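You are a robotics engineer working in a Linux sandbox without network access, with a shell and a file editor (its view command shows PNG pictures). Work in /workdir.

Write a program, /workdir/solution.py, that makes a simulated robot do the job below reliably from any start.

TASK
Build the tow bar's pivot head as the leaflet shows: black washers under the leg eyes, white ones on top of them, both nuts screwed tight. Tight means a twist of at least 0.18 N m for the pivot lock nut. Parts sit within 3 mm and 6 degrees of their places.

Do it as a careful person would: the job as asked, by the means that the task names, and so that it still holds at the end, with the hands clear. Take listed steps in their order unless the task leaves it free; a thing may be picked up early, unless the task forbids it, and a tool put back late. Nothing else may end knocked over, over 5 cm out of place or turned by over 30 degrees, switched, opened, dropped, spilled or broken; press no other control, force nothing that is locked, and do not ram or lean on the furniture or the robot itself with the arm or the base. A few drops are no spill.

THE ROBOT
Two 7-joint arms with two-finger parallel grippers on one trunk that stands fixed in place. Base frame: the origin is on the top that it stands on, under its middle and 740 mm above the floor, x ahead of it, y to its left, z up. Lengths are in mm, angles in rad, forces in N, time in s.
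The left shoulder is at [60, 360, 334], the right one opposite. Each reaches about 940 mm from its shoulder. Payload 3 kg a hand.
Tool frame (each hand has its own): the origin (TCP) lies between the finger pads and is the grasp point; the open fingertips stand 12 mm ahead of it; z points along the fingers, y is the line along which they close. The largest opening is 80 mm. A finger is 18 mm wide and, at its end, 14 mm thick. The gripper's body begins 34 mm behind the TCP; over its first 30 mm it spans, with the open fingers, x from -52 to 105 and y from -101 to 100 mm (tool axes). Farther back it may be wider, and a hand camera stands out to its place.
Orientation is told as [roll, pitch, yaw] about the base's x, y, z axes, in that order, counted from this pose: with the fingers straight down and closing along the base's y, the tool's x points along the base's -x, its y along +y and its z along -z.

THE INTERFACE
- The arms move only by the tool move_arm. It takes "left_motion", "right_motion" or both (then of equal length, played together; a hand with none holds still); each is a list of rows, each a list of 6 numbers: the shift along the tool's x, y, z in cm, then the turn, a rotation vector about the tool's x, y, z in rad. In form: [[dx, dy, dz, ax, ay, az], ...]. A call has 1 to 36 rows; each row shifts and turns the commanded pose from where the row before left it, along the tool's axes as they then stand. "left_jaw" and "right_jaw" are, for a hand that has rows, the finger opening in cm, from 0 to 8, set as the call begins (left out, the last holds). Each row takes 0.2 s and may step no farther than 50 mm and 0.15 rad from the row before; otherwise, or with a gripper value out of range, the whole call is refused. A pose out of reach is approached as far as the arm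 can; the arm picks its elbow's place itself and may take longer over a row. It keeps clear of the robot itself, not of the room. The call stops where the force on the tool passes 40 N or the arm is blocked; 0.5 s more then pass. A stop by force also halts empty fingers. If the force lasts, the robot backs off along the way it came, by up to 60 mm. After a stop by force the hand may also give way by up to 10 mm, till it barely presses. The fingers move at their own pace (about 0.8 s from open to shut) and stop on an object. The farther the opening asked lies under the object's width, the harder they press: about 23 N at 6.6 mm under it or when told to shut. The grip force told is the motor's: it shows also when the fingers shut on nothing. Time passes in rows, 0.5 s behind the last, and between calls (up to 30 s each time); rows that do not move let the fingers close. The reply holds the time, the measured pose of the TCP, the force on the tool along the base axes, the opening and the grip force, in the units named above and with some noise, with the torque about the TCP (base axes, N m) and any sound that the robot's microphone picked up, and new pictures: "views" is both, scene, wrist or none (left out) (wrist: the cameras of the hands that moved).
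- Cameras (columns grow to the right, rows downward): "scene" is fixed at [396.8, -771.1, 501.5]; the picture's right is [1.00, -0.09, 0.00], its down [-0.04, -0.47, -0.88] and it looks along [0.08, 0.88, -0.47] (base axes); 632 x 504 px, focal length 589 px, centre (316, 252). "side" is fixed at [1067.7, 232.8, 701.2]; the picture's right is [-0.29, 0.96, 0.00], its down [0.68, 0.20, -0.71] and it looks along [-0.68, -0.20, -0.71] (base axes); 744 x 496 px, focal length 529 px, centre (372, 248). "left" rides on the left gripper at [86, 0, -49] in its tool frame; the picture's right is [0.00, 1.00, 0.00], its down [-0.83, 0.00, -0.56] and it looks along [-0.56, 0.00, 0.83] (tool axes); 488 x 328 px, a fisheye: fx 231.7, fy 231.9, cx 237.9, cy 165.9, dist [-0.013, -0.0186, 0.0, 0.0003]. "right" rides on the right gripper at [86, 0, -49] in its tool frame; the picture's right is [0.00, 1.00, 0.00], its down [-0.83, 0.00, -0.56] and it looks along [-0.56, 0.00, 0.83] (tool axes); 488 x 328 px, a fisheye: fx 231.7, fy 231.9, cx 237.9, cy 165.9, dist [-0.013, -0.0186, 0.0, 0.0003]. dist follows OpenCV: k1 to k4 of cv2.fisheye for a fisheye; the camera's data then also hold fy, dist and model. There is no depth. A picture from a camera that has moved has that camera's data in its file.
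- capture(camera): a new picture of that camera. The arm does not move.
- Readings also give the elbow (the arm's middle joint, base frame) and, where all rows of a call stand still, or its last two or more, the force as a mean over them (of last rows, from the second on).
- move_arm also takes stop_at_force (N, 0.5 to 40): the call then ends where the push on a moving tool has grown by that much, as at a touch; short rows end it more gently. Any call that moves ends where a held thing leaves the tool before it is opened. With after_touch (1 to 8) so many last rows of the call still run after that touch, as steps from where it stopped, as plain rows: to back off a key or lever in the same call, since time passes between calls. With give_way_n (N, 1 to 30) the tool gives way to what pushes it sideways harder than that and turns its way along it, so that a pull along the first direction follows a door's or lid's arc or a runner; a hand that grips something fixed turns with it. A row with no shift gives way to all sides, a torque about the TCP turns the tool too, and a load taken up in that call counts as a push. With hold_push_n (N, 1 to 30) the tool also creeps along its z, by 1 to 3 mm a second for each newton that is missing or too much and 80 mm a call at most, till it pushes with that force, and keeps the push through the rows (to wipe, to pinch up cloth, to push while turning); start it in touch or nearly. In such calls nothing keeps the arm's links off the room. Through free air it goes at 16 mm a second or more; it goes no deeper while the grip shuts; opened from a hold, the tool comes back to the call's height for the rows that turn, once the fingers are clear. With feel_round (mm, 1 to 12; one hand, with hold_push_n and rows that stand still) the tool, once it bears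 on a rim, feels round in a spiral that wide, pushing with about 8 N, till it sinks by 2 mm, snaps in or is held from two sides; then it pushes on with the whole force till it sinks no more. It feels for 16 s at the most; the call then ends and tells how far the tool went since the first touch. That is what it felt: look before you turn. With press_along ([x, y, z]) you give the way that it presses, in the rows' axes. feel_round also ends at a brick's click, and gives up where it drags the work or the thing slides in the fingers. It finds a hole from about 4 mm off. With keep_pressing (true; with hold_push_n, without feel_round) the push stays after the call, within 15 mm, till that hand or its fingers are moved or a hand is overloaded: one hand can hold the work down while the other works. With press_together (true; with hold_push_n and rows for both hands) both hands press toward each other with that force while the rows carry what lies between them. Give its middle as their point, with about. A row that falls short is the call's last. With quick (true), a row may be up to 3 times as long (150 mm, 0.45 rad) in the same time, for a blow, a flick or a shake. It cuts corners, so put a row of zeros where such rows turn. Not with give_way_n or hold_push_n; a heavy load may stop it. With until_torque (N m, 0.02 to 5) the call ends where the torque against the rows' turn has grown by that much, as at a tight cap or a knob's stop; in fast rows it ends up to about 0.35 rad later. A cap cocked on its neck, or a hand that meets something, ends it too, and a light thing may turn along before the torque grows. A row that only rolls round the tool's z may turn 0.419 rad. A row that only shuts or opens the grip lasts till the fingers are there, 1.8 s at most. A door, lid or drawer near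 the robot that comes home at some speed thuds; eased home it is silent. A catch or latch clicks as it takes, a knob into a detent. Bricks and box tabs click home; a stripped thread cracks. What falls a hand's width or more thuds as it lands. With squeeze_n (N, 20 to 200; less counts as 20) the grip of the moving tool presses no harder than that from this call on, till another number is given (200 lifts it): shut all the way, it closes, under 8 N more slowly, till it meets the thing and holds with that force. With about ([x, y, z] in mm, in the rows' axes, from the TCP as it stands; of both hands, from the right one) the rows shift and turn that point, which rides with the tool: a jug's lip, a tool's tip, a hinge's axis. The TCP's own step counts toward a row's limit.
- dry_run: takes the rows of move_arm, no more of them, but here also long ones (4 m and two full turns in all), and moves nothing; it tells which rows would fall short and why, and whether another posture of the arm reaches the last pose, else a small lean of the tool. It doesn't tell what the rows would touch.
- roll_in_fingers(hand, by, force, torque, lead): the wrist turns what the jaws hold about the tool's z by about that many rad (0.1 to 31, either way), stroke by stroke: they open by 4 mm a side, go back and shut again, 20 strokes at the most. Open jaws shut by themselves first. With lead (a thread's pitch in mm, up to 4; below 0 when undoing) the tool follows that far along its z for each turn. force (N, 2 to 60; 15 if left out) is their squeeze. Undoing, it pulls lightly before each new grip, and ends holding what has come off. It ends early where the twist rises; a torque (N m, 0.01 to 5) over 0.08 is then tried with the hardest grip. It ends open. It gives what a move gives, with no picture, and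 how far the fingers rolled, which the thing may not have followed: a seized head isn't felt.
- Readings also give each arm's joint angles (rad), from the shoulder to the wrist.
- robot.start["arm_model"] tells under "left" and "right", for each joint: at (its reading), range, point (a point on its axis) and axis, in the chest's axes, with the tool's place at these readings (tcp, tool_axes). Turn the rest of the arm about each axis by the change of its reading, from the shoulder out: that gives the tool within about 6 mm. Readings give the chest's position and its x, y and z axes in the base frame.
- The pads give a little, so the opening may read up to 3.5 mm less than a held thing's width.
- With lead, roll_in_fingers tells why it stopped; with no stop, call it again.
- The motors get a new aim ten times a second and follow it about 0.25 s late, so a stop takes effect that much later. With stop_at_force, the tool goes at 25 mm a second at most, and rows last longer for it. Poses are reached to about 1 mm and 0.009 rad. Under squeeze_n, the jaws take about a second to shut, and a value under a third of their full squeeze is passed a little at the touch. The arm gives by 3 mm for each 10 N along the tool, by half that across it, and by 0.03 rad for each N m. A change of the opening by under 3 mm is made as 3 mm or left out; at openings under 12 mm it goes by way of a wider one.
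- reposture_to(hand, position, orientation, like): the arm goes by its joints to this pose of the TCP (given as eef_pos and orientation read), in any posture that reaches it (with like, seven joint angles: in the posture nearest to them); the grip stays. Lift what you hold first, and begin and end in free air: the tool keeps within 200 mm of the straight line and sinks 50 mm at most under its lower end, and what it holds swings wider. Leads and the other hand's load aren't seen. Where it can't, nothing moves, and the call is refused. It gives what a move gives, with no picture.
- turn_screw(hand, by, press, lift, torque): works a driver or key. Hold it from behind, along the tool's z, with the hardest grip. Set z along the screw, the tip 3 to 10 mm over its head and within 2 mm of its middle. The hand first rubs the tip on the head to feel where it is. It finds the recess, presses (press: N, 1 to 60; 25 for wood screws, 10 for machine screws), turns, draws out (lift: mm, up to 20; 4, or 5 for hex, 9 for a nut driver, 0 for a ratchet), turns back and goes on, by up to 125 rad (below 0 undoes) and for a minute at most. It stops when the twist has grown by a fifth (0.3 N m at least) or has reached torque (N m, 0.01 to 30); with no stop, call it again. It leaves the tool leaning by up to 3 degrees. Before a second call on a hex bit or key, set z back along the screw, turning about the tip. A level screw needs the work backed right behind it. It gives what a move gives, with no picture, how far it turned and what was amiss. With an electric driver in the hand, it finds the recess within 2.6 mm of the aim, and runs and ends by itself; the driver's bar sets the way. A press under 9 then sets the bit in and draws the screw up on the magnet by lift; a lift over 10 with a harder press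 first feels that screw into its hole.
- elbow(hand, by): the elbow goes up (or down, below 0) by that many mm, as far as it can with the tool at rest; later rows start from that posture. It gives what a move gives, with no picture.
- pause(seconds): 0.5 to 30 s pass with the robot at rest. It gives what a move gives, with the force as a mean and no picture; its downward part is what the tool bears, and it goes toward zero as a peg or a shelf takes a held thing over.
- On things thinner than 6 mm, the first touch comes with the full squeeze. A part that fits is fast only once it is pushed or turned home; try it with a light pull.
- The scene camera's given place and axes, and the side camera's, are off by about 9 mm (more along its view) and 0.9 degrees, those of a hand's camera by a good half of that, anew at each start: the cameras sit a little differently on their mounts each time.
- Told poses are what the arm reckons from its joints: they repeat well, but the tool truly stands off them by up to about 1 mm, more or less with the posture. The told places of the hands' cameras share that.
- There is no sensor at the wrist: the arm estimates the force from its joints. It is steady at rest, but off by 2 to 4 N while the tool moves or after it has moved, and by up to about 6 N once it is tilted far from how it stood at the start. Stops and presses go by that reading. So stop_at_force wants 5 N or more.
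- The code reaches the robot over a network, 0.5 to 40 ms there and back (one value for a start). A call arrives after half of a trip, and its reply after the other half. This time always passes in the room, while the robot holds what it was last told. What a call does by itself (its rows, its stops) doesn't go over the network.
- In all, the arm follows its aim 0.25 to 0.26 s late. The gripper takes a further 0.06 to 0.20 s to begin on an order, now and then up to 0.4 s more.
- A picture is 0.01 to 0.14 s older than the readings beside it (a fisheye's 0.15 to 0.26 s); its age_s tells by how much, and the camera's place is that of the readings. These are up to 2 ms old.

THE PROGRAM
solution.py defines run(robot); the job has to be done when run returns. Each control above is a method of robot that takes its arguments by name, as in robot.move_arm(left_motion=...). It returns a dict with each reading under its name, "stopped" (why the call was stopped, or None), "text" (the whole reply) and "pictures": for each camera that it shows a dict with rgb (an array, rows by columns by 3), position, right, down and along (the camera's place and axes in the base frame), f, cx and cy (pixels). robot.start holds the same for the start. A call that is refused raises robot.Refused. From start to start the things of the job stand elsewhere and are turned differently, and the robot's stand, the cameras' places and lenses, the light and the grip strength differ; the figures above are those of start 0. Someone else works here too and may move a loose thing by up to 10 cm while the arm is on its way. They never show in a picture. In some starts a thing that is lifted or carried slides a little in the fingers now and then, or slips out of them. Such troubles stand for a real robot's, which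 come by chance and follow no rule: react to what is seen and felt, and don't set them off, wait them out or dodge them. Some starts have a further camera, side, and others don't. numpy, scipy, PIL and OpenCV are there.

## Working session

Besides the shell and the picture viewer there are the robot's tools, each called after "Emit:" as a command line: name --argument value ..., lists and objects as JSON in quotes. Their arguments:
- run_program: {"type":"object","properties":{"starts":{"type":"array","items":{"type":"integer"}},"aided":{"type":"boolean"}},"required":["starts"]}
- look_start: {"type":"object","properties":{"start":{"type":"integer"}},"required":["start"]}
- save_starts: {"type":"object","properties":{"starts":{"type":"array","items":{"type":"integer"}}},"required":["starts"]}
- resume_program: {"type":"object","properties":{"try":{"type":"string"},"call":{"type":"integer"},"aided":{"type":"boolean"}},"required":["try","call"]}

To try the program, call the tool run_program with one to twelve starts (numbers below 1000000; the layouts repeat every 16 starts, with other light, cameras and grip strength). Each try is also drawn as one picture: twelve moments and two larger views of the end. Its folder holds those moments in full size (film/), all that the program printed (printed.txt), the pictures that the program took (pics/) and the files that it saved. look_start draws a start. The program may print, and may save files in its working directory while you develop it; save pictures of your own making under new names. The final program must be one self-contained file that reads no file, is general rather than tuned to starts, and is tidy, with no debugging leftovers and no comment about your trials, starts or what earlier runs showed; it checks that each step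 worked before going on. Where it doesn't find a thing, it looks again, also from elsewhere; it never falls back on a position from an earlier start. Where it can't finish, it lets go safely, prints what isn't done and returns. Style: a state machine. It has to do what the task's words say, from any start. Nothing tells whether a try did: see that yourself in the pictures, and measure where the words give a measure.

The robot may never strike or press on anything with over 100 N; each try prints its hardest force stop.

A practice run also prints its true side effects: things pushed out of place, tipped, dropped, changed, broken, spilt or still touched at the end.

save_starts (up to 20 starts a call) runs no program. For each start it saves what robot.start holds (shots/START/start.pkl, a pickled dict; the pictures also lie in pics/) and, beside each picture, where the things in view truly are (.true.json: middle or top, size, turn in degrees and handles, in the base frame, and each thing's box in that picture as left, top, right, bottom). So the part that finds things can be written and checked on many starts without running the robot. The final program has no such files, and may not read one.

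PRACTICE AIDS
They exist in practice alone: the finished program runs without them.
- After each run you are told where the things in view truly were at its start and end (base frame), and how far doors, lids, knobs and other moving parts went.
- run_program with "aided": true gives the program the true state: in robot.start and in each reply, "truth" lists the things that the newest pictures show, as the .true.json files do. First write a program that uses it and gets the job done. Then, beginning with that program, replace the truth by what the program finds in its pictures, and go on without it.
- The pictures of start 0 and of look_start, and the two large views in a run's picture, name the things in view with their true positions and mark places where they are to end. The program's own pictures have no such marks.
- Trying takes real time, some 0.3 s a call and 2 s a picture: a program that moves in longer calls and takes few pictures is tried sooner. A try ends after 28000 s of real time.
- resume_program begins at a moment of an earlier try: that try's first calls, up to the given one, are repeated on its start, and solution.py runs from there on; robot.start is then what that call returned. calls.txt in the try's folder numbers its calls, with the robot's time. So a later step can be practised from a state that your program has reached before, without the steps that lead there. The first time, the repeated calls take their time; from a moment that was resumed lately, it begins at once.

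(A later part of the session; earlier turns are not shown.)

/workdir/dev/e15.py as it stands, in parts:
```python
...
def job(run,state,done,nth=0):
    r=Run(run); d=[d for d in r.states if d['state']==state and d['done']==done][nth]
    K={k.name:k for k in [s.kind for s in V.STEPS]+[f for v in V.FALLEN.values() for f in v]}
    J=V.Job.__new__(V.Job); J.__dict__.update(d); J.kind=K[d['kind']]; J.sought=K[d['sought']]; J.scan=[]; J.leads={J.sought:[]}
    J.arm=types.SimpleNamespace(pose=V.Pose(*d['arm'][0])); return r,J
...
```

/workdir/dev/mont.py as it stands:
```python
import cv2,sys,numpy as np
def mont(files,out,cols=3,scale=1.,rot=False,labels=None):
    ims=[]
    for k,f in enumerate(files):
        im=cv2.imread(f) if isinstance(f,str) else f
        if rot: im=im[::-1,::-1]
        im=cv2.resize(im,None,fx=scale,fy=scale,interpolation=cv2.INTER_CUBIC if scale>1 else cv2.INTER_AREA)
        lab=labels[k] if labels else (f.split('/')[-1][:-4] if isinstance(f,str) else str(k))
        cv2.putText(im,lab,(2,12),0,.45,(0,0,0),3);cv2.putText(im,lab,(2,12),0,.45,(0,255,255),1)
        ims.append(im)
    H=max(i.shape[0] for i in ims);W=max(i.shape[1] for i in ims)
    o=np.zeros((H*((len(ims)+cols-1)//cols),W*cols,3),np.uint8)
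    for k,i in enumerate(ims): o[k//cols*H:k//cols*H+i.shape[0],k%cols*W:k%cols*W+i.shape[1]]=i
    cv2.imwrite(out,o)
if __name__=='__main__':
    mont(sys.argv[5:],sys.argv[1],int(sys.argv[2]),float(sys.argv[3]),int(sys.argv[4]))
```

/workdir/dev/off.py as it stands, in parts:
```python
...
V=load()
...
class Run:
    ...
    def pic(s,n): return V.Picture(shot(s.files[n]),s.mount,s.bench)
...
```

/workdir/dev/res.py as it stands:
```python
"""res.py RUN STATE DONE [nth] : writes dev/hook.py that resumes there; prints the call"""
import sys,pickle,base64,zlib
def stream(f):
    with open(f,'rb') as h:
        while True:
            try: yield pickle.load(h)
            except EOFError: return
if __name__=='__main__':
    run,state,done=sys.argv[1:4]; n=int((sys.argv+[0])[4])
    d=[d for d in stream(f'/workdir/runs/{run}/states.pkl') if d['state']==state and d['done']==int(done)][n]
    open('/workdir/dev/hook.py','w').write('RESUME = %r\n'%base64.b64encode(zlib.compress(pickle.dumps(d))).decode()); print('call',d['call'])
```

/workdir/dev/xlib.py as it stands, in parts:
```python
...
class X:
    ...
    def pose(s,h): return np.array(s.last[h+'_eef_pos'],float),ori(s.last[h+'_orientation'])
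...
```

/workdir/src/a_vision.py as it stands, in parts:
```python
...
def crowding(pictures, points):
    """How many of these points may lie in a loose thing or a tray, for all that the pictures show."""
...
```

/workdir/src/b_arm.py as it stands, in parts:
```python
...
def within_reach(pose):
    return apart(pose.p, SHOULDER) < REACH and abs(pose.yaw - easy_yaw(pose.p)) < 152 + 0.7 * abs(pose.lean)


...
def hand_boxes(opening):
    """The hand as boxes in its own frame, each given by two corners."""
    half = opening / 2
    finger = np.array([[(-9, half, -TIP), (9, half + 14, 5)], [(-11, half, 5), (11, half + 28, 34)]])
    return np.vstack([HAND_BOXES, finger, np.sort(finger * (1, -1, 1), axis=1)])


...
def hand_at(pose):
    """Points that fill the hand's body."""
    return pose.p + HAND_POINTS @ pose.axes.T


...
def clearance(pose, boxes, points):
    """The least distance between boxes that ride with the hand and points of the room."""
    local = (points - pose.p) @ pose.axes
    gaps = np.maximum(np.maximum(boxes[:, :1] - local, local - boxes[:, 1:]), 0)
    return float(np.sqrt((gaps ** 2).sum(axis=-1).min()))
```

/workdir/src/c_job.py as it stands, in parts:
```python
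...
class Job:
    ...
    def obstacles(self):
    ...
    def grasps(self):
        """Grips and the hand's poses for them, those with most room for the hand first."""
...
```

```bash
cd /workdir; sed -n 330,600p src/a_vision.py
```

```text
        other.clear[4:-4, 20:-20] = 1
        return other

    def plan(self, colour, z, step):
        """A colour as it would lie on the level z: the points, the colour and what is in view."""
        span = np.arange(-1.2, 1.2, step / (self.p[2] - z)) * (self.p[2] - z)
        x, y = np.meshgrid(self.p[0] + span, self.p[1] + span)
        points = np.stack([x, y, np.full_like(x, z)], axis=-1)
        pixels = self.project(points)
        return points, sample(self.colours[colour], pixels), self.shows(pixels)

    def edges_near(self, points, tangents, reach):
        """The strongest edge within reach pixels across each point: pixels, normals, found."""
        pixels = self.project(points)
        along = unit(self.project(points + 0.05 * tangents) - pixels)
        normal = along[:, ::-1] * (1, -1)
        offsets = np.arange(-reach - 1, reach + 1.01, 0.25)
        line = pixels[:, None] + offsets[:, None] * normal[:, None]
        profile = sum(sample(self.rgb, line + k * along[:, None], cv2.INTER_CUBIC)
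                      for k in (-1, 0, 1)) / 3
        slope = np.linalg.norm(profile[:, 4:] - profile[:, :-4], axis=2)
        before, here, after, offsets = slope[:, :-2], slope[:, 1:-1], slope[:, 2:], offsets[3:-3]
        strength = here * ((here > before) & (here >= after)) * np.exp(-(offsets / reach) ** 2 / 2)
        peak = np.arange(len(points)), strength.argmax(axis=1)
        curve = np.minimum(before[peak] - 2 * here[peak] + after[peak], -1e-6)
        offset = offsets[peak[1]] + 0.125 * (before[peak] - after[peak]) / curve
        return pixels + offset[:, None] * normal, normal, strength[peak] > 0.045 * self.bench[1]


def set_out(edges, place, picture):
    """Edges of a thing at one place or at several: points, tangents, outward normals, shown."""
    axes = np.swapaxes(axes_of(place), -1, -2)
    points = edges[:, :3] @ axes + place[..., None, :3]
    outward = np.cross(edges[:, 3:6], UP) @ axes
    shown = ((picture.p - points) * outward).sum(axis=-1) * edges[:, 6] <= 0
    return points, edges[:, 3:6] @ axes, outward, shown


def contrast(picture, kind, places, margin=1.5):
    """For each place, how much more of the kind's colour lies inside its outline than outside."""
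    points, _, outward, shown = set_out(kind.border, np.atleast_2d(places), picture)
    inside, outside = (picture.project(points + k * margin * outward) for k in (-1, 1))
    colour = picture.colours[kind.colour]
    gain = (sample(colour, inside) - sample(colour, outside)) * picture.shows(outside)
    return (gain * shown).sum(axis=1) / shown.sum(axis=1)


def adjust(scene, guess, spread, reaches, start=None):
    """Fits values so that the edges of scene(values) fall on those in the pictures.

    scene gives (picture, edges, place) triples; spread is each value's leeway about guess, 0 to
    hold it. Returns the values and the share of the edge points that fit.
    """
    guess, spread = np.array(guess, float), np.array(spread, float)
    values = np.array(guess if start is None else start, float)
    free = np.flatnonzero(spread)
    stiffness = spread[free] ** -2
    for reach in reaches:
        matches, total = [], 0
        for picture, edges, place in scene(values):
            points, tangents, _, shown = set_out(edges, place, picture)
            pixels, normals, found = picture.edges_near(points, tangents, reach)
            shown &= picture.shows(pixels)
            total += shown.sum()
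            matches.append([a[shown & found] for a in (edges[:, :3], pixels, normals)])

        def misses(trial):
            return np.concatenate([
                ((picture.project(point_of(place, local)) - pixels) * normals).sum(axis=1)
                for (picture, _, place), (local, pixels, normals) in zip(scene(trial), matches)])

        miss = misses(values)
        slopes = np.stack([(misses(values + 1e-3 * e) - miss) / 1e-3
                           for e in np.eye(len(values))[free]], axis=1)
        step = np.zeros(len(free))
        for _ in range(6):
            weighted = slopes.T / (1 + ((miss + slopes @ step) / (reach / 4)) ** 2)
            step = -np.linalg.solve(weighted @ slopes + np.diag(stiffness),
                                    weighted @ miss + stiffness * (values - guess)[free])
        values[free] += step
    return values, float((np.abs(miss + slopes @ step) < 0.75).sum() / max(total, 20))


def fit(pictures, kind, place, spread, reaches=(4, 3, 2, 1.5)):
    return adjust(lambda at: [(p, kind.edges, at) for p in pictures], place, spread, reaches)


def blobs(picture, kind, level, count):
    """Middles of the patches that have about the kind's colour and size, the clearest first."""
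    step = max(1.25, kind.radius / 15)
    points, colour, shown = picture.plan(kind.colour, level + kind.height, step)
    ground = picture.plan("ground", level + kind.height, step)[1]
    span = np.arange(-round(1.5 * kind.radius / step), round(1.5 * kind.radius / step) + 1) * step
    off = np.hypot(*np.meshgrid(span, span)) / kind.radius
    disc, band = (off < 1).astype(np.float32), ((off > 1.15) & (off < 1.5)).astype(np.float32)
    other = np.maximum(ground, 0.4 * (1 - colour))
    score = (cv2.filter2D(colour * shown, -1, disc / disc.sum())
             * cv2.filter2D(other * shown, -1, band / band.sum()) ** 2)
    peaks = (score >= cv2.dilate(score, np.ones(disc.shape, np.uint8)[::2, ::2])) & (score > 0.02)
    return points[peaks][np.argsort(-score[peaks])[:count]] - kind.height * UP


def starkest(picture, kind, places, margin):
    return places[contrast(picture, kind, places, margin).argmax()]


def tilted(kind, centres, tilts, step, yaw=0.0):
    """Places of a thing, tilted by these angles and every way, with its middle at the centres."""
    places = np.array([[*centre, yaw, *tilt * heading(way)[:2]]
                       for tilt in tilts for way in range(0, 360, step) for centre in centres])
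    places[:, :3] -= kind.height / 2 * axes_of(places)[:, :, 2]
    return places


def settle(picture, kind, middle, leaning=False):
    """The place of a thing that lies about a blob's middle, and a score from 0 to 1."""
    span = np.linspace(-1, 1, 9) * min(0.8 * kind.radius, 28)
    yaws = np.arange(0, kind.period, 7.5) if kind.period else [0]
    places = grid(middle[0] + span, middle[1] + span, [middle[2]], yaws, [0], [0])
    places[:, :3] -= kind.middle * axes_of(places)[:, :, 1]
    if leaning:
        centres = grid(span[2:-2], span[2:-2], [0]) + middle + kind.height * UP
        places = tilted(kind, centres + 7 * unit(picture.p - middle), (20, 38), 30)
    step = span[1] - span[0]
    place = starkest(picture, kind, places, max(1.5, 0.8 * step))
    for scale in (0.5, 0.25):
        span = np.arange(-2, 3) * scale
        moves = grid(span * step, span * step, [0], span * 6 if kind.period else [0], [0], [0])
        place = starkest(picture, kind, place + moves, max(1.2, scale * step))
    place, share = fit([picture], kind, place, kind.leeway(3, 6, 3, 8 * leaning))
    return place, share * float(contrast(picture, kind, place)[0])


def make_out(picture, kind, middle):
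    """The same, whether it lies flat or, being a ring, leans on something."""
    flat = settle(picture, kind, middle)
    return best([flat, settle(picture, kind, middle, True)]) if kind.thin and flat[1] < 0.3 else flat


def finds(pictures, kind, count, level=None, where=np.any):
    """Places, each with its score, at which the pictures may show a thing of that kind."""
    return [make_out(picture, kind, middle) for picture in pictures
            for middle in blobs(picture, kind, level or kind.level, count) if where(middle)]


def best(results):
    """Of pairs of a place and a score, the one that scores highest."""
    return max(results, key=lambda result: result[1], default=(None, 0.0))


def assess(pictures, kind, place, spread, reaches=(4, 3, 2, 1.5)):
    """A fitted place and its quality, from 0 to 2: edges that fit plus contrast in colour."""
    place, share = fit(pictures, kind, place, spread, reaches)
    return place, share + float(np.mean([contrast(picture, kind, place) for picture in pictures]))


def crossing(pictures, points):
    """The point nearest to the lines of sight from each camera through its point."""
    across = [np.eye(3) - np.outer(d, d) for d in (unit(q - p.p) for p, q in zip(pictures, points))]
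    return np.linalg.solve(sum(across) + 1e-4 * np.eye(3),
                           sum(a @ p.p for a, p in zip(across, pictures)) + 1e-4 * points[0])


def centre_of(pictures, kind, rough):
    """The middle of the blob near a rough place, by its directions in these pictures."""
    middles = [min([rough[:3] + 25, *blobs(picture, kind, rough[2], 12)], key=lambda m: apart(m, rough))
               for picture in pictures]
    return crossing(pictures, np.array(middles) + kind.height * UP)


def fit_flat(pictures, kind, place, levels):
    """Place and quality of a thing that lies flat, from where the first picture alone put it."""
    sight = place[:3] + kind.height * UP - pictures[0].p
    guesses = (np.array([*(place[:3] + sight * (level - place[2]) / sight[2]), place[3], 0, 0]) for level in levels)
    return best(assess(pictures, kind, guess, kind.leeway(4, 6, 4), (5, 3, 2, 1.5)) for guess in guesses)


def fit_leaning(pictures, kind, centre, guesses):
    """Place and quality of a thing that leans on something, by its centre or from other guesses."""
    span = np.arange(-4, 5, 2)
    centres = centre + grid(span, span, 1.5 * span[1:-1])
    places = tilted(kind, centres, (15, 28, 41), 20, guesses[0][3])
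    score = sum(contrast(picture, kind, places, 2.0) for picture in pictures).reshape(-1, len(centres))
    places = places.reshape(len(score), -1, 6)[np.arange(len(score)), score.argmax(axis=1)]
    return best(assess(pictures, kind, guess, kind.leeway(3, 3, 4, 8), (5, 4, 3, 2, 1.5))
                for guess in [*guesses, *places[np.argsort(-score.max(axis=1))[:6]]])


def unrolled(kind, place):
    """The same place of a thing that lies on its side, with no roll about its length."""
    along = axes_of(place)[:, 1]
    across = unit(np.cross(along, UP))
    axes = np.column_stack([across, along, np.cross(across, along)])
    return place_from(point_of(place, kind.height / 2 * UP) - kind.height / 2 * axes[:, 2], axes)


def measure(pictures, kind, rough):
    """A thing's place by pictures from two sides, and the quality of the fit."""
    centre = centre_of(pictures, kind, rough)
    raised = make_out(pictures[0], kind, centre - kind.height / 2 * UP)[0]
    place, quality = best([fit_flat(pictures, kind, rough, (rough[2], raised[2], *LEVELS)),
                           fit_flat(pictures, kind, raised, [raised[2]])])
    leaning, merit = fit_leaning(pictures, kind, centre, [place, rough])
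    if kind.lies:
        leaning = unrolled(kind, leaning)
    note("  " + kind.name[-9:], place[:4], quality, "leaning", leaning, merit, pic=True)  #D
    level = min(LEVELS, key=lambda z: abs(z - place[2]))
    if merit > quality + (0.1 if kind.thin else 0.2) and tilt_of(leaning) > 5:
        place, quality = leaning, merit
    elif abs(level - place[2]) < 2.5:
        place[2] = level
        place = fit(pictures, kind, place, kind.leeway(3, 0, 3))[0]
    return place, quality * (-2 < place[2] < BOLT_TOP + 5)


def bench_colour(shots):
    """The usual colour of the warm, pale surface that fills the middle of these pictures."""
    rgb = np.vstack([shot["rgb"][10:150:4, 100:380:4].reshape(-1, 3) for shot in shots]) + 1.0
    r, b = np.log(rgb[:, [0, 2]] / rgb[:, 1:2]).T
    return np.median(rgb[(r > 0.06) & (r < 0.42) & (b < -0.12) & (b > -0.62)], axis=0)


def seen(pictures, colour, points):
    """A colour at points, one layer for each picture; nan where it does not show them."""
    layers = []
    for picture in pictures:
        pixels = picture.project(points)
        layers.append(np.where(picture.shows(pixels), sample(picture.colours[colour], pixels), np.nan))
    return np.array(layers)


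def clutter(pictures, patches):
    """How far each patch of points is from bare ground, by the picture that shows it barest."""
    return np.nan_to_num(seen(pictures, "clutter", patches), nan=1.0).mean(axis=-1).min(axis=0)


def crowding(pictures, points):
    """How many of these points may lie in a loose thing or a tray, for all that the pictures show."""
    points = points[points[:, 2] < TALLEST]
    if not len(points):
        return 0
    ground = np.nan_to_num(seen(pictures, "ground", points)).max(axis=0) > 0.5
    bare = clutter(pictures, points[:, None]) < 0.5
    return int((~np.where(points[:, 2] < LEVELS[-1] + 1, bare, ground)).sum())


def flats_of_nut(pictures, place):
    """The direction of a nut's flats, from the metal that its corners add around the blue ring."""
    angles = np.arange(0, 360, 5)
    rim = np.array([place[:3] + r * heading(a) + 13 * UP for a in angles for r in (12.3, 13.0)])
    metal = np.nansum(1 - seen(pictures, "ground", rim), axis=0)
    sixfold = np.sum(metal * np.exp(6j * np.radians(np.repeat(angles, 2))))
    return float(np.degrees(np.angle(sixfold))) / 6 + 30


def find_leaflet(pictures, yoke):
    """The foot of the sheet that stands behind the yoke: a point, its way back, its half width."""
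    along, found = np.arange(-400.0, 401.0, 10.0), []
    for angle in yoke[3] + np.arange(-45, 46, 2):
        back, side = heading(angle + 90), heading(angle)
        feet = (yoke[:3] + np.arange(100.0, 450.0, 4.0)[:, None, None] * back
                + along[:, None] * side)
        border = seen(pictures, "white", feet + 6 * back) * seen(pictures, "ground", feet - 6 * back)
        border = np.nan_to_num(border).max(axis=0)
        row = border.sum(axis=1).argmax()
        if border[row].sum() > 12:
            ends = np.percentile(along[border[row] > 0.3], [2, 98])
            middle = feet[row].mean(axis=0) + ends.mean() * side
            found.append(((middle, back, max(np.ptp(ends), 420) / 2), border[row].sum()))
    return best(found)[0]
```

```bash
cd /workdir; cat dev/lg.py; cat dev/sum.py; cat dev/drops.py; cat dev/plan.py; cat dev/debug.py
```

```text
"""lg.py RUN [from_done [to_done]] : compact log"""
import sys,re
run=sys.argv[1]; lo=int(sys.argv[2]) if len(sys.argv)>2 else 0; hi=int(sys.argv[3]) if len(sys.argv)>3 else 99
done=0; out=[]
for l in open(f'/workdir/runs/{run}/log.txt'):
    m=re.match(r'([A-Z_]+) (\d+) t=(\d+) #(\d+)',l)
    if m:
        done=int(m[2])
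        if lo<=done<=hi and m[1] in('CHOOSE','SURVEY','GIVE_UP','FINISH'): out.append(f'\n{m[1][:3]}{done}#{m[4]}')
        elif lo<=done<=hi and m[1] in('RECOVER','SET_DOWN','LOCATE','HOOK','NUDGE','SEARCH','STRAIGHTEN'): out.append(f' {m[1][:3]}')
        continue
    if not lo<=done<=hi or 'stroke' in l or 'calibrated' in l or 'leaflet' in l: continue
    l=re.sub(r'stopped in row \d+ \(left hand\):? ?','',l.strip()); l=re.sub(r'; the commanded pose.*','',l).replace('the left tool went since the first touch','went').replace('the force on the tool changed by as much as was asked','touch')
    def r(m): return '['+' '.join(str(round(float(v))) for v in m[1].split())+']'
    m=re.match(r'(.*?) (\[.*?\]) ([\d.-]+) leaning (\[.*?\]) ([\d.-]+) (pic\d+)',l)
    if m: l=f'{m[2]}{m[3]}'+(f'~{m[4]}{m[5]}' if float(m[5])>float(m[3])+.1 else '')+'p'+m[6][3:]
    if l.startswith('above'): l=re.sub(r'moved \[.*?\]','',l).replace('above','ab')
    if l.startswith('down'): l=re.sub(r'down \[\S+ \S+ (\S+)\] (\w).*',r'dn \1\2',l)
    if l.startswith('in hand'): l='ih '+l.split('moved ')[1]
    if l.startswith('lowered'): l=re.sub(r'lowered (\S+) (\w).*',r'lo \1\2',l)
    if l.startswith('yoke'): l='y '+re.sub(r'.*\] ','',l)
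    if l.startswith('gripped'): l=re.sub(r'gripped (\S+) \S+',r'gr \1',l)
    l=re.sub(r'^[a-z ]+(\[\(.*?\)).*',r'\1]',l)
    if not l.startswith('leg'): l=re.sub(r'\[([-\d. ]+)\]',r,l); l=re.sub(r'( 0)+\]',']',l)
    l=re.sub(r'(\d)\.00\b',r'\1',l).replace('pic','p').replace('looked about','').replace('nothing there','none').replace('recover ','')
    out.append('|'+l.replace(', ',','))
print(''.join(out))
"""sum.py RUNPREFIX : one line per try + anomalies"""
import sys,glob,re,subprocess
for d in sorted(glob.glob(f'/workdir/runs/{sys.argv[1]}_start*')):
    L=open(d+'/log.txt').read(); st=re.findall(r'^([A-Z_]+) (\d+) t=(\d+)',L,re.M)
    from collections import Counter
    c=Counter((s,int(k)) for s,k,_ in st)
    odd=[f'{s[:4]}{k}x{n}' for (s,k),n in c.items() if n>1 or s in('RECOVER','SET_DOWN','LOCATE','HOOK','NUDGE','SEARCH','STRAIGHTEN','GIVE_UP') or (s=='SURVEY' and k)]
    odd=[o for o in odd if not o.startswith(('CHOO',))]
    print(d.split('/')[-1],'t',st[-1][2],' '.join(odd))
    print('    tight',re.findall(r'tight (\d+ \S+)',L),'legs',[m.split()[3] for m in re.findall(r'leg \[(.*?)\]',L)][-4:],'!!',Counter(re.sub(r'[\d.]+','',m)[:46] for m in re.findall(r'!! \d+ (.*)',L)).most_common(5))

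_carry = Job.carry
DROPPED = Counter()
def carry(self):
    global RNG
    if not DROPPED: RNG = np.random.default_rng(int(self.mount[0] * 1e4) % 9973 + SEED); DROPPED[-1] = 1
    if DROPPED[self.done] < TIMES.get(self.done, 0):
        DROPPED[self.done] += 1
        arm = self.arm; arm.take_place()
        way = next(filter(None, (self.way_to(g, arm.width) for g in self.hand_over_seat(BOLT_TOP + 10))), None)
        if way:
            poses = list(between([arm.pose, *way], 10, 5))
            k = int(RNG.uniform(0.15, 1.0) * len(poses))
            path = [way[0]] * bool(poses[k].p[2] > way[0].p[2] - 1) + [replace(poses[k], lean=poses[k].lean + RNG.uniform(-15, 8) * (3 if self.kind is NUT else 1))]
            arm.move(*path, step=25)
            note("  DROP", self.kind.name, arm.p)
            arm.set_jaws(self.kind.width + 12); arm.set_jaws(0)
            arm.move(replace(arm.pose, lean=0.0))
            return State.RECOVER
    return _carry(self)
Job.carry = carry

_give_up, _survey = Job.give_up, Job.survey
def give_up(self):
    if self.held is None and self.done < len(STEPS) - 1 and self.yoke is not None:
        note("  SKIPPED", self.faults[-1]); print("SKIPPED", self.done, self.faults[-1])
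        self.arm.move(self.arm.pose.at(200))
        self.done += 1; self.tries.clear(); self.faults.clear(); self.leg = None
        return State.CHOOSE
    return _give_up(self)
def survey(self):
    if self.tries["find the next part"] >= 2: raise Stuck("not found")
    return _survey(self)
_choose = Job.choose
def choose(self):
    if self.done in SKIP: self.done += 1; return State.CHOOSE
    return _choose(self)
Job.survey, Job.choose, SKIP = survey, choose, ()
def run(robot):
    job = Job(Spy(robot)); state = State.PREPARE
    while state:
        state = watch(job, state)
        try: state = give_up(job) if state is State.GIVE_UP else getattr(job, state.name.lower())()
        except Stuck as e: job.faults.append(str(e)); state = State.GIVE_UP
SEED=2; TIMES={0:1,1:1,2:1,3:1,4:1,5:1,6:1,7:1,8:1,9:1,10:1,11:1,12:2,13:2}


class Spy:
    now = None
    def __init__(s, robot):
        s.r, s.start, s.Refused, s.n, s.pic, s.t, s.dry = robot, robot.start, robot.Refused, 0, 0, 0, 0
        Spy.now, s.keys = s, {'truth'}
    def __getattr__(s, name):
        def call(**kw):
            s.n += 1; s.dry += name == "dry_run"
            reply = getattr(s.r, name)(**kw)
            if reply.get("pictures"):
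                s.pic += 1
                for d in reply["pictures"].values(): d["n"] = s.pic
            for k in set(reply) - set(s.start) - s.keys:
                if not any(w in k for w in ("stopped in", "mean force", "in reach", "went since", "leant", "fall short", "stops so", "heard", "joints allow")): s.keys.add(k); note("  key", k, reply[k])
            s.t = reply.get("time", s.t)
            if reply.get("stopped") and "as much as was asked" not in reply["stopped"] and "feel_round" not in kw: note("  !!", s.n, name, reply["stopped"])
            for line in reply["text"].split("\n"):
                if "sound" in line or "heard" in line: note("  !!", s.n, line)
                if "leant" in line or "approached as far" in line: note("  !!", s.n, line, reply.get("left_eef_pos"), reply.get("left_elbow"))
            return reply
        return call


def note(*args, t=False, pic=False, extra=None):
    def f(a):
        if isinstance(a, (np.ndarray, list)) and len(a) and not isinstance(a[0], tuple):
            return "[" + " ".join(f"{v:.1f}" for v in np.ravel(a)) + "]"
        return f"{a:.2f}" if isinstance(a, (float, np.floating)) else str(a)
    s = Spy.now
    tail = [f"t={s.t:.0f} #{s.n}"] * t + [f"pic{s.pic}"] * pic
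    if extra: tail += [l for l in extra["text"].split("\n") if not l.startswith(("left_", "right_", "chest", "time", "truth", "stops so", "left joints", "right joints"))]
    LOG.write(" ".join([*map(f, args), *tail]) + "\n"); LOG.flush()


LOG = open("log.txt", "w")

FITS = []
_fit = fit
def fit(pictures, kind, place, spread, reaches=(4, 3, 2, 1.5)):
    import sys, pickle
    out = _fit(pictures, kind, place, spread, reaches)
    who = sys._getframe(1).f_code.co_name
    if who not in ("settle", "assess"):
        with open("fits.pkl", "ab") as f:
            pickle.dump(dict(who=who, kind=kind.name, guess=np.array(place), place=out[0], share=out[1], bench=pictures[0].bench,
                             pics=[(p.n, p.p, p.R, np.packbits(p.clear[::4, ::4])) for p in pictures]), f)
    return out


RESUME = GOTO = None
def watch(job, state):
    import pickle, base64, zlib
    global RESUME
    if RESUME:
        d = pickle.loads(zlib.decompress(base64.b64decode(RESUME))); RESUME = None
        state = State[GOTO or d["state"]]; d.pop("state"); d.pop("call"); pose, job.arm.aimed_axes = d.pop("arm"); job.arm.pose = Pose(*pose)
        K = {s.kind.name: s.kind for s in STEPS}; d["leads"] = {K[k]: v for k, v in d["leads"].items()}; d["sought"] = K[d.get("sought", d["kind"])]; d["kind"] = K.get(d["kind"], d["sought"])
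        d["grip"] = Grip(*d.get("grip", (d["kind"].width,))); job.__dict__.update(d)
    note(state.name, job.done, t=True)
    d = {k: v for k, v in job.__dict__.items() if k not in ("robot", "arm", "scan", "close_ups", "leads")}
    d.update(grip=tuple(job.grip.__dict__.values()), state=state.name, kind=job.kind.name, sought=job.sought.name, call=Spy.now.n, leads={k.name: v for k, v in job.leads.items()},
             arm=((job.arm.pose.p, job.arm.pose.yaw, job.arm.pose.lean), job.arm.aimed_axes))
    with open("states.pkl", "ab") as f: pickle.dump(d, f)
    return state
```

```bash
cd /workdir; python3 dev/lg.py 039_start33 2 2 | cut -c1-220 | head -90
```

```text
CHO2#167|[(0.28,414,-24)]|[415 -25 6]0.82p46|[415 -22 12 155]1.46p46 NUD|nudged [416 -22 50] -228.29 0 [24 21] [25 20 -2] [-1 0 5] SEA| p48
CHO2#182|[(0.37,438,-4)]|[442 -2 3]0.74p50|[441 -5 10 150]0.91~[441 -6 11 150 -1 1]1.03p50|[436 -10]0.93p52|[437 -4 11 152]1.61p52|ab [429 1 37] -208.25 -25  0.79 p53|dn -0.2F|gr 30.40 [1 0 -26 0 0 -25] SET|spot [577 -23
CHO2#215|[(1.1,578,-24)]|[584 -20 -7]0.64~[578 -16 0 0 32 10]0.90p56|[579 -23 1 167]1.67p56|ab [585 -25 19] -192.98 7  0.46 p57|dn 0.2F|gr 30.70 [4 0 -20 0 0 7] SET|spot [577 -23] [0]|set down [577 -23] [585 -25 20] -192
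CHO2#234|[(1.1,579,-24)]|[580 -28 -5]0.56~[572 -13 -1 0 38 12]0.92p60|[576 -22 -1 167]1.61~[575 -23 -3 168 -2]1.83p60|ab [583 -24 19] -193.23 7  0.52 p61|dn 0.3F|gr 30.70 [4 -1 -20 0 0 7] SET|spot [577 -23] [0]|set down 
CHO2#255|[(1.1,578,-24)]|[579 -28 -6]0.56~[573 -15 -2 0 31 22]0.91p64|[576 -23 -1 167]1.66p64|ab [583 -24 19] -193.73 7  0.53 p65|dn -0.7F|gr 30.70 [4 0 -19 0 0 7] SET|spot [577 -23] [0]|set down [577 -23] [585 -26 19] -
CHO2#276|[(1.1,578,-24)]|[581 -19 -8]0.61~[572 -13 -3 0 40 11]0.91p68|[576 -22 -1 167]1.61~[576 -23 -3 168 -2]1.80p68|ab [583 -24 19] -193.82 7  0.55 p69|dn -0.2F|gr 30.70 [4 0 -20 0 0 7] SET|spot [577 -23] [0]|set down 
CHO2#297|[(1.1,579,-24)]|[580 -28 -8]0.59~[572 -13 -3 0 41 13]1.02p72|[577 -23 -1 167]1.65~[576 -24 -4 169 -3 1]1.82p72|ab [584 -25 19] -193.17 7  0.48 p73|dn 0.1F|gr 30.70 [4 0 -20 0 0 7] SET|spot [577 -23] [0]|set down
CHO2#315|[(1.1,578,-23)]|[582 -20 -7]0.59~[573 -13 -1 0 40 12]0.95p76|[576 -22 0 167]1.65p76|ab [583 -24 19] -192.96 7  0.52 p77|dn 0.8F|gr 30.70 [4 0 -21 0 0 7] SET|spot [577 -23] [0]|set down [577 -23] [584 -25 20] -19
CHO2#336|[(1.1,577,-24)]|[578 -30 -7]0.50~[571 -13 -4 0 42 9]0.93p80|[574 -23 -2 168]1.67p80|ab [582 -24 19] -192.54 7  0.46 p81|dn 0.3F|gr 30.70 [3 -1 -20 0 0 7] SET|spot [577 -23] [0]|set down [577 -23] [583 -25 20] -1
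CHO2#357|[(1.1,577,-24)]|[584 -21 -8]0.61~[578 -15 -3 0 39 6]0.88p84|[580 -24 -1 168]1.70~[579 -25 -3 169 -2]1.83p84|ab [587 -25 19] -192.47 7  0.48 p85|dn -0.3F|gr 30.70 [5 0 -20 0 0 7] SET|spot [577 -23] [0]|set down [
CHO2#377|[(1.1,577,-24)]|[581 -20 -7]0.62~[571 -13 -2 0 39 13]0.93p88|[576 -23 -1 168]1.67~[575 -23 -3 168]1.82p88|ab [583 -24 19] -192.12 7  0.49 p89|dn 0.6F|gr 30.70 [5 0 -21 0 0 7] SET|spot [577 -23] [0]|set down [577
CHO2#397|[(1.1,578,-23)]|[581 -20 -7]0.60~[571 -13 -3 0 32 22]0.93p92|[576 -22 -1 169]1.63~[575 -23 -2 170 -3]1.77p92|ab [583 -24 19] -191.14 7  0.41 p93|dn 0.4F|gr 30.70 [4 0 -21 0 0 7] SET
GIV2#411
```

```bash
cd /workdir; cat dev/e15.py; cat dev/pv.py; python3 dev/pv.py tmp/a.png 3 1 039_start33:59,60,61; awk '/^CHOOSE 2 .*#234/,/^CHOOSE 2 .*#255/' runs/039_start33/log.txt | cut -c1-200
```

```text
from off import *
import sys
def job(run,state,done,nth=0):
    r=Run(run); d=[d for d in r.states if d['state']==state and d['done']==done][nth]
    K={k.name:k for k in [s.kind for s in V.STEPS]+[f for v in V.FALLEN.values() for f in v]}
    J=V.Job.__new__(V.Job); J.__dict__.update(d); J.kind=K[d['kind']]; J.sought=K[d['sought']]; J.scan=[]; J.leads={J.sought:[]}
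    J.arm=types.SimpleNamespace(pose=V.Pose(*d['arm'][0])); return r,J
if __name__=='__main__':
  out=[]
  for run,done,nth,ns in (('032_start38',10,0,(295,296)),('032_start38',13,0,(475,476)),('032_start44',2,1,(68,69)),('032_start38',6,0,(133,134))):
    try: r,J=job(run,'SEARCH',done,nth)
    except Exception as e: print(run,done,e); continue
    pics=[J.loose_in(r.pic(n)) for n in ns]; J.add_leads(J.sought,pics,0.04)
    print(run,J.sought.name,[(round(s,2),p[:3].round().tolist()) for p,s in sorted(J.leads[J.sought],key=lambda l:-l[1])[:5]])
    for p in pics: out.append((p.colours[J.sought.colour]*200*p.clear+55*p.clear).astype(np.uint8)[::-1,::-1])
  cv2.imwrite('../tmp/m.png',np.vstack([np.hstack(out[k::2]) for k in (0,1)]))
"""pv.py out cols scale RUN:n[,n..] ... : montage of the run's pictures by ordinal"""
import sys,glob; sys.path.insert(0,'/workdir/dev')
from mont import mont
def files(run): return sorted(glob.glob(f'/workdir/runs/{run}/pics/*_left.png'),key=lambda f:int(f.split('/')[-1].split('_')[0]))
if __name__=='__main__':
    F=[];L=[]
    for a in sys.argv[4:]:
        run,ns=a.split(':'); fs=files(run)
        for n in ns.split(','): F.append(fs[int(n)]); L.append(f'{run[9:]}:{n}')
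    mont(F,sys.argv[1],int(sys.argv[2]),float(sys.argv[3]),True,L)
CHOOSE 2 t=355 #234
bushing [(1.1, 579, -24), (0.12, 464, -34), (0.07, 228, -87)]
INSPECT 2 t=355 #234
  bushing [580.0 -28.2 -4.6 0.0] 0.56 leaning [572.4 -13.2 -1.4 0.0 37.9 11.5] 0.92 pic60
  n bushing [576.2 -22.4 -0.8 167.1] 1.61 leaning [575.2 -23.1 -3.0 168.2 -1.8 0.4] 1.83 pic60
GRASP 2 t=358 #238
  above [583.1 -23.9 19.4] -193.23 7 moved [1.4 -0.4 0.0 -0.2 0.0 0.0] 0.52 pic61
  down [-0.0 -0.5 0.3] False [1.3 -0.1 -0.3]
  gripped 30.70 41.90 [4.2 -0.6 -20.5 -0.0 0.0 6.9]
SET_DOWN 2 t=372 #248
  spot [577.4 -23.4 0.0] [0.0 0.0 0.0 0.0 0.0 0.0 0.0 0.0 0.0 0.0 0.0 0.0 0.0 0.0 0.0 0.0 0.0 0.0 0.0 0.0 0.0 0.0 0.0 0.0]
  set down [577.4 -23.4 0.0] [584.5 -25.2 19.9] -193.23 6.88 True
CHOOSE 2 t=384 #255
```

View /workdir/tmp/a.png

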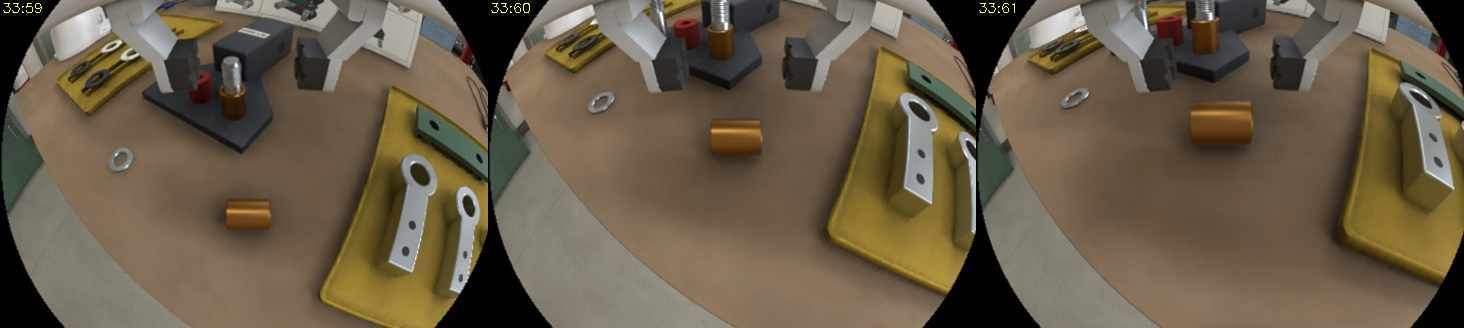

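```bash
cd /workdir; cat dev/off.py; cat dev/build.py; cat > dev/e16.py <<'E'
from e15 import *
run,done,nth=sys.argv[1],int(sys.argv[2]),int(sys.argv[3]); ns=list(map(int,sys.argv[4].split(',')))
r,J=job(run,'GRASP',done,nth); J.close_ups=[r.pic(n) for n in ns]; J.scan=[r.pic(n) for n in range(1,11)]
od=J.drawbacks; C={}
def dd(grip,pose,foot,room):
    c=od(grip,pose,foot,room); C[(grip,round(pose.lean))]=c; return c
J.drawbacks=dd
room=J.obstacles()
for g,p in J.grasps()[:14]:
    print(g,round(p.yaw),p.lean,round(C[(g,round(p.lean))],2),V.within_reach(p),round(V.clearance(p,V.hand_boxes(g.width+11),room),1),V.crowding(J.close_ups+J.scan,V.hand_at(p)))
E
cd dev; python3 e16.py 039_start33 2 3 59,60
```

```text
"""offline access to a run's pictures"""
import sys,glob,json,pickle,types,numpy as np,cv2
sys.path.insert(0,'/workdir/dev')
from data import truth, overlay
from res import stream
from mont import mont
def load():
    src=''.join(open(f).read() for f in sorted(glob.glob('/workdir/src/[a-z]_*.py')))
    src=''.join(l for l in src.splitlines(True) if not l.rstrip().endswith('#D'))
    V=types.ModuleType('V'); sys.modules['V']=V; exec(compile(src,'V','exec'),V.__dict__); return V
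V=load()
def files(run): return sorted(glob.glob(f'/workdir/runs/{run}/pics/*_left.png'),key=lambda f:int(f.split('/')[-1].split('_')[0]))
def shot(f):
    d=json.load(open(f[:-3]+'json')); d['rgb']=cv2.imread(f)[...,::-1].copy(); return d
def states(run): return list(stream(f'/workdir/runs/{run}/states.pkl'))
class Run:
    def __init__(s,run):
        s.run=run; s.files=files(run); s.states=states(run); s.first=[d for d in s.states if d['state']=='CHOOSE'][0]
        s.mount,s.bench,s.yoke=s.first['mount'],s.first['bench'],s.first['yoke']; s.layout=int(run.split('start')[1])%16
    def pic(s,n): return V.Picture(shot(s.files[n]),s.mount,s.bench)
    def true(s,word): return [t for t in truth(s.layout) if word in t['name']]
"""build.py [final] : puts the sources together into solution.py"""
import sys,re,glob
final='final' in sys.argv
s=''.join(open(f).read() for f in sorted(glob.glob('/workdir/src/[a-z]_*.py')))
if final:
    s=''.join(l for l in s.splitlines(True) if not l.rstrip().endswith('#D'))
else:
    s+=open('/workdir/dev/debug.py').read()
    for f in sys.argv[1:]: s+='\n'+open(f).read()
compile(s,'solution.py','exec')
open('/workdir/solution.py','w').write(s); print(len(s.splitlines()),'lines')
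Grip(width=30.6, side=0, y=0, shift=-5, rise=0) -193 7 0.56 True 59.6 0
Grip(width=30.6, side=0, y=0, shift=-5, rise=0) -193 0 0.63 True 52.2 0
Grip(width=30.6, side=0, y=0, shift=0, rise=0) -193 7 0.65 True 54.6 0
Grip(width=30.6, side=0, y=0, shift=0, rise=0) -193 0 0.72 True 47.2 0
Grip(width=30.6, side=0, y=0, shift=0, rise=6) -193 7 0.8 True 54.7 0
Grip(width=30.6, side=0, y=0, shift=0, rise=6) -193 0 0.87 True 47.2 0
Grip(width=30.6, side=0, y=0, shift=-5, rise=6) -193 7 0.88 True 59.7 0
Grip(width=30.6, side=0, y=0, shift=5, rise=0) -193 7 0.9 True 49.6 0
Grip(width=30.6, side=0, y=0, shift=5, rise=6) -193 7 0.93 True 49.7 0
Grip(width=30.6, side=0, y=0, shift=-5, rise=6) -193 0 0.95 True 52.2 0
Grip(width=30.6, side=180, y=0, shift=5, rise=0) -13 7 0.95 True 0.0 0
Grip(width=30.6, side=0, y=0, shift=5, rise=0) -193 0 0.97 True 42.2 0
Grip(width=30.6, side=0, y=0, shift=5, rise=6) -193 0 1.0 True 42.2 0
Grip(width=30.6, side=180, y=0, shift=5, rise=0) -13 0 1.02 True 0.0 0
```

```bash
cd /workdir; python3 dev/lg.py 039_start34 7 8 | cut -c1-420 | head -30; echo; python3 dev/lg.py 039_start53 4 4 | cut -c1-420 | head; python3 dev/lg.py 039_start36 0 0 | cut -c1-300 | head -20
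```

```text
CHO7#846|[(0.99,317,-183)]|[310 -187 12]1.89p199|ab [310 -187 23] -30 0  0.80 p200|dn 0.2F|gr 43.50 [0 0 -10 30]|!! 860 move_arm the held thing left the tool|DROP white thrust washer [379 -117 93] REC|[379 -117 93] 0 SEA| p202
CHO7#870|[(0.95,253,-247)]|[244 -250 13]1.95p204|ab [244 -250 23] -75 0  0.86 p205|dn 0.4F|gr 45.20 [0 0 -11 75]|ih [-1 0 0 0 1 -1] 0.73|y 0.89 p206|lo 40.33T|pressed 2 [0 2 8]|pressed -0.90 [-1 3 8]|y 0.89 p208|leg [-1.8 0.3 0.2 4.0 2.3 3.0] 0.96 STR|y 0.86 p210|leg [-1.4 0.4 0.3 -0.6 1.6 5.4] 0.98|seated [0 0 1 0 0 2] 1.30 True
CHO8#915|[(0.74,380,-104)]|[380 -104]1.45p212|ab [378 -106 13] -135 -45  0.74 p213|dn 2.2T|gr 44.90 [8 0 -13 136 0 -45] SET
GIV8#939


CHO4#384|[(0.48,262,-328)]|[262 -328 12]1.58p108|ab [261 -328 22] -30 0  0.67 p109|dn 0.5F|gr 43.90 [0 0 -10 30] SET
GIV4#10707|key left hand out of reach,approached as far as the arm can row 5 (row 5: the arm would meet the other arm; short by 12.0 mm and 0.0 rad)|!! 10710 left hand out of reach,approached as far as the arm can: row 5 (row 5: the arm would meet the other arm; short by 12.0 mm and 0.0 rad) [261 -328 84] [91 70 480]|SHORT [-1 0 -116] 0.01 {}

SUR0#2
CHO0#34|[(0.59,179,-117)]|[178 -116 4]1.60p18|[176 -117 6 110]0.92p18|ab [178 -116 36] -0 0  0.87 p19|dn -0.2F|gr 20.90 [0 0 -32]|DROP red bumper [311 -77 114] REC|[311 -77 114] 0 SEA| p21
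CHO0#60|[(0.35,360,-19)]|[356 -18 1]0.76~[363 -23 -1 0 -18 -10]1.05p23|[360 -19 0 148]1.54p23|ab [353 -31 16] -122.21 -45  0.75 p24|dn 4.1T|gr 20.40 [2 0 -27 -90 0 -45] REC|[350 -35 20] 20.40 SEA| p26
CHO0#81|[(0.24,361,-18)]|[359 -20 -3]0.68p28|[360 -19 -1 150]1.26p28|ab [354 -30 16] -120.22 -45  0.81 p29|dn 5.6T|gr 20.20 [1 0 -29 -90 0 -45] REC|[350 -36 21] 20.20 SEA| p31
CHO0#101|[(0.28,361,-18)]|[362 -18]0.58p33|[361 -19 -1 149]1.24p33|ab [354 -30 16] -121.50 -45  0.83 p34|dn 5.2T|gr 20.20 [2 0 -28 -90 0 -45] REC|[351 -36 21] 20.20 SEA| p36
CHO0#119|[(0.26,363,-16)]|[360 -20 -3]0.69p38|[361 -19 0 150]1.27p38|ab [354 -31 16] -119.50 -45  0.71 p39|dn 5.5T|gr 20.20 [2 1 -29 -90 0 -45] REC|[350 -36 21] 20.20 SEA| p41
CHO0#140|[(0.25,361,-18)]|[360 -21 -3]0.71p43|[360 -19 -1 151]1.21p43|ab [354 -30 16] -119.08 -45  0.77 p44|dn 6.1T
CHO0#153|[(1.0,361,-18)]|[361 -20 -3]0.73p46|[361 -18 -1 149]1.19p46|[363 -22 -4]0.59~[361 -27 5 0 -34 -17]0.90p48|[361 -19 -1 149]1.37~[361 -19 -1 148]1.52p48 NUD|!! 165 move_arm the force on the tool passed its limit at 40 N (the readings are from after the stop)|nudged [361 -19 38] -165.15 0 [-24
CHO0#172|[(0.32,360,-19)]|[364 -21]0.54~[355 -24 9 0 -12 43]0.75p52|[360 -19 0 150]1.21p52|ab [354 -31 16] -119.49 -45  0.71 p53|dn 5.7T|gr 20.20 [2 0 -29 -90 0 -45] REC|[350 -37 22] 20.20 SEA| p55
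CHO0#193|[(0.21,361,-18)]|[360 -21 -4]0.76p57|[360 -19 -1 152]1.26p57|ab [354 -31 16] -118.70 -45  0.85 p58|dn 6.9T
CHO0#205|[(1.0,361,-19)]|[360 -21 -3]0.71p60|[360 -19 -1 150]1.28p60|ab [354 -31 16] -120.25 -45  0.67 p61|dn 5.6T|gr 20.20 [2 0 -29 -90 0 -45] REC|[351 -37 22] 20.20 SEA| p63
CHO0#223|[(0.25,361,-18)]|[360 -21 -4]0.71p65|[361 -20 -1 151]1.22p65|ab [355 -31 16] -119.80 -45  0.67 p66|dn 6.2T
CHO0#236|[(1.0,361,-19)]|[361 -21 -2]0.70p68|[361 -19 0 151]1.28p68|ab [354 -31 16] -119.72 -45  0.75 p69|dn 6.8T
CHO0#247|[(1.0,361,-19)]|[361 -21 -3]0.73p71|[361 -19 -1 151]1.28p71|ab [355 -31 16] -119.65 -45  0.79 p72|dn 7.5T
CHO0#260|[(1.0,362,-19)]|[362 -18]0.59p74|[361 -19 -1 150]1.28p74 NUD|nudged [361 -19 38] -165.15 0 [-32] [-31] [-2 2 11] SEA| p76
CHO0#275|[(0.39,348,-12)]|[344 -13 -4]0.53~[340 -18 4 0 -9 38]0.84p78|[347 -12 0 162]1.15~[348 -12 0 163 -2]1.30p78|[346 -14 -3]0.76~[343 -21 8 0 -41 14]0.89p80|[347 -12 -1 162]1.40p80 NUD|nudged [347 -12 38] -240.15 0 [-6 -32] [-6 -32 -2] [-1 1 4] SEA| p82
CHO0#294|[(0.39,348,-13)]|[352 -14 -2]0.66~[348 -15 -1 0 -3 9]0.85p84|[348 -13 -1 159]1.36~[348 -14 0 158 2 -1]1.53p84 NUD|nudged [348 -14 38] -240.15 0 [6 -32] [6 -31 -3] [-1 1] SEA| p86
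CHO0#309|[(0.39,354,-17)]|[358 -21 1]0.58~[352 -18 0 0 5 17]0.87p88|[354 -18 -1 152]1.36~[354 -18 0 151 2 -1]1.60p88|ab [348 -30 16] -118.20 -45  0.77 p89|dn 0.4F|gr 20.70 [2 0 -21 -90 0 -45] SET|spot [283 -5] [8 6 1 8 3 4 8 6 13 4 21 0 29 0 37 1 49 19 53 33 62 42 64 59]|spot [454 136] [22 30 23 29 
CHO0#349|[(1.1,285,-4)]|[287 -3]0.95~[287 -3 0 0 2 -8]1.12p100|[285 -4 0 138]1.62p100|ab [287 -2 19] 48.44 14  0.98 p101|dn 0.9F|gr 20.60 [-7 0 -19 90 0 14] SET|spot [283 -5] [34 36 36 35 30 29 25 30 21 24 2 18 0 12 0 7 3 2 3 1 0 4 8 5]|spot [454 136] [8 5 2 3 2 3 10 11 6 9 0 7 2 13 13 16 16 16 14 1
```

```bash
cd /workdir; awk '/^CHOOSE 8 .*#915/,0' runs/039_start34/log.txt | cut -c1-260 | head -20; grep -h -A12 '^GRASP 0 ' runs/03[0-9]_*/log.txt | grep gripped | awk '{print $2}' | sort -n | tr '\n' ' '; ls runs/039_start34; python3 dev/pv.py tmp/a.png 3 1 039_start34:211,213,214,215,216,217
```

```text
CHOOSE 8 t=1406 #915
white thrust washer [(0.74, 380, -104), (0.73, 379, -100), (0.17, 640, 85)]
INSPECT 8 t=1406 #915
  st washer [380.0 -104.0 -0.3 0.0] 1.45 leaning [379.9 -104.0 -0.3 0.0 -0.6 -1.0] 1.49 pic212
GRASP 8 t=1409 #919
  above [378.3 -105.6 13.0] -135.00 -45 moved [-0.3 0.2 0.0 0.0 0.0 0.0] 0.74 pic213
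  down [-0.3 -0.9 2.2] True [1.5 1.6 0.1]
  gripped 44.90 18.70 [8.5 -0.3 -12.9 135.9 0.2 -44.8]
SET_DOWN 8 t=1423 #927
GIVE_UP 8 t=1434 #939
0.00 20.20 20.20 20.20 20.20 20.20 20.40 20.60 20.70 20.70 20.70 20.80 20.80 20.80 20.80 20.80 20.80 20.80 20.90 20.90 21.00 21.00 21.00 21.00 21.00 21.10 21.10 21.10 21.10 21.10 21.10 21.10 21.10 21.10 21.10 21.10 21.10 21.10 21.10 21.20 21.20 21.20 21.30 21.40 21.40 21.40 21.40 21.40 21.40 21.40 21.40 21.70 21.80 21.80 21.80 21.80 22.00 22.00 22.00 22.10 22.10 22.10 22.20 22.20 22.20 22.20 22.20 22.50 22.60 23.10 23.80 23.80 23.80 23.80 23.80 23.80 23.80 23.80 24.10 24.10 25.80 calls.txt
film
film.png
fits.pkl
log.txt
pics
printed.txt
solution.py
states.pkl
```

View /workdir/tmp/a.png

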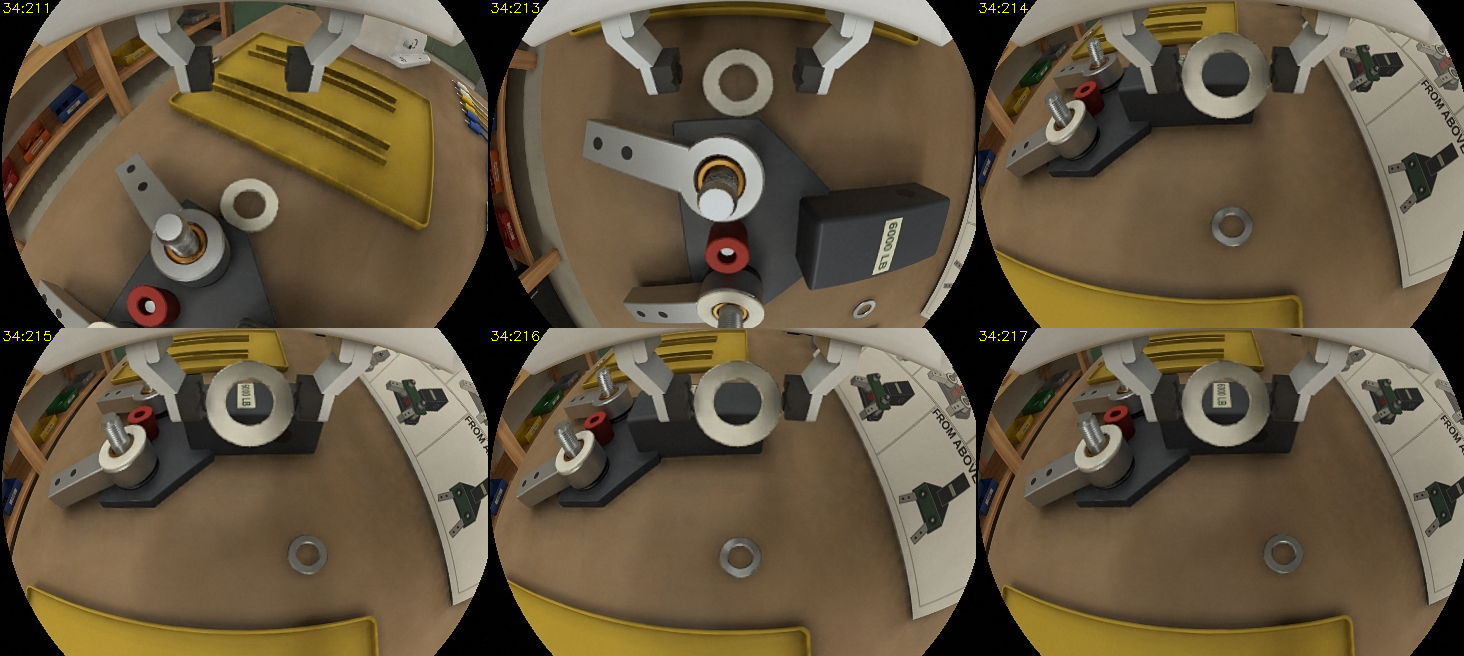

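```bash
cd /workdir; sed -n '925,942p' runs/039_start34/calls.txt | cut -c1-200; ls runs/039_start34/pics | tail -4
```

```text
925 1419.3 s move_arm
926 1421.4 s move_arm
927 1422.9 s move_arm
928 1423.2 s dry_run
929 1426.5 s move_arm
930 1426.5 s dry_run
931 1428.0 s move_arm
932 1428.1 s dry_run
933 1429.6 s move_arm
934 1429.6 s dry_run
935 1431.2 s move_arm
936 1431.2 s dry_run
937 1432.7 s move_arm
938 1432.8 s dry_run
939 1434.3 s move_arm
940 1441.2 s move_arm
941 1443.0 s move_arm
942 1446.3 s move_arm
997_left.json
997_left.png
999_left.json
999_left.png
```

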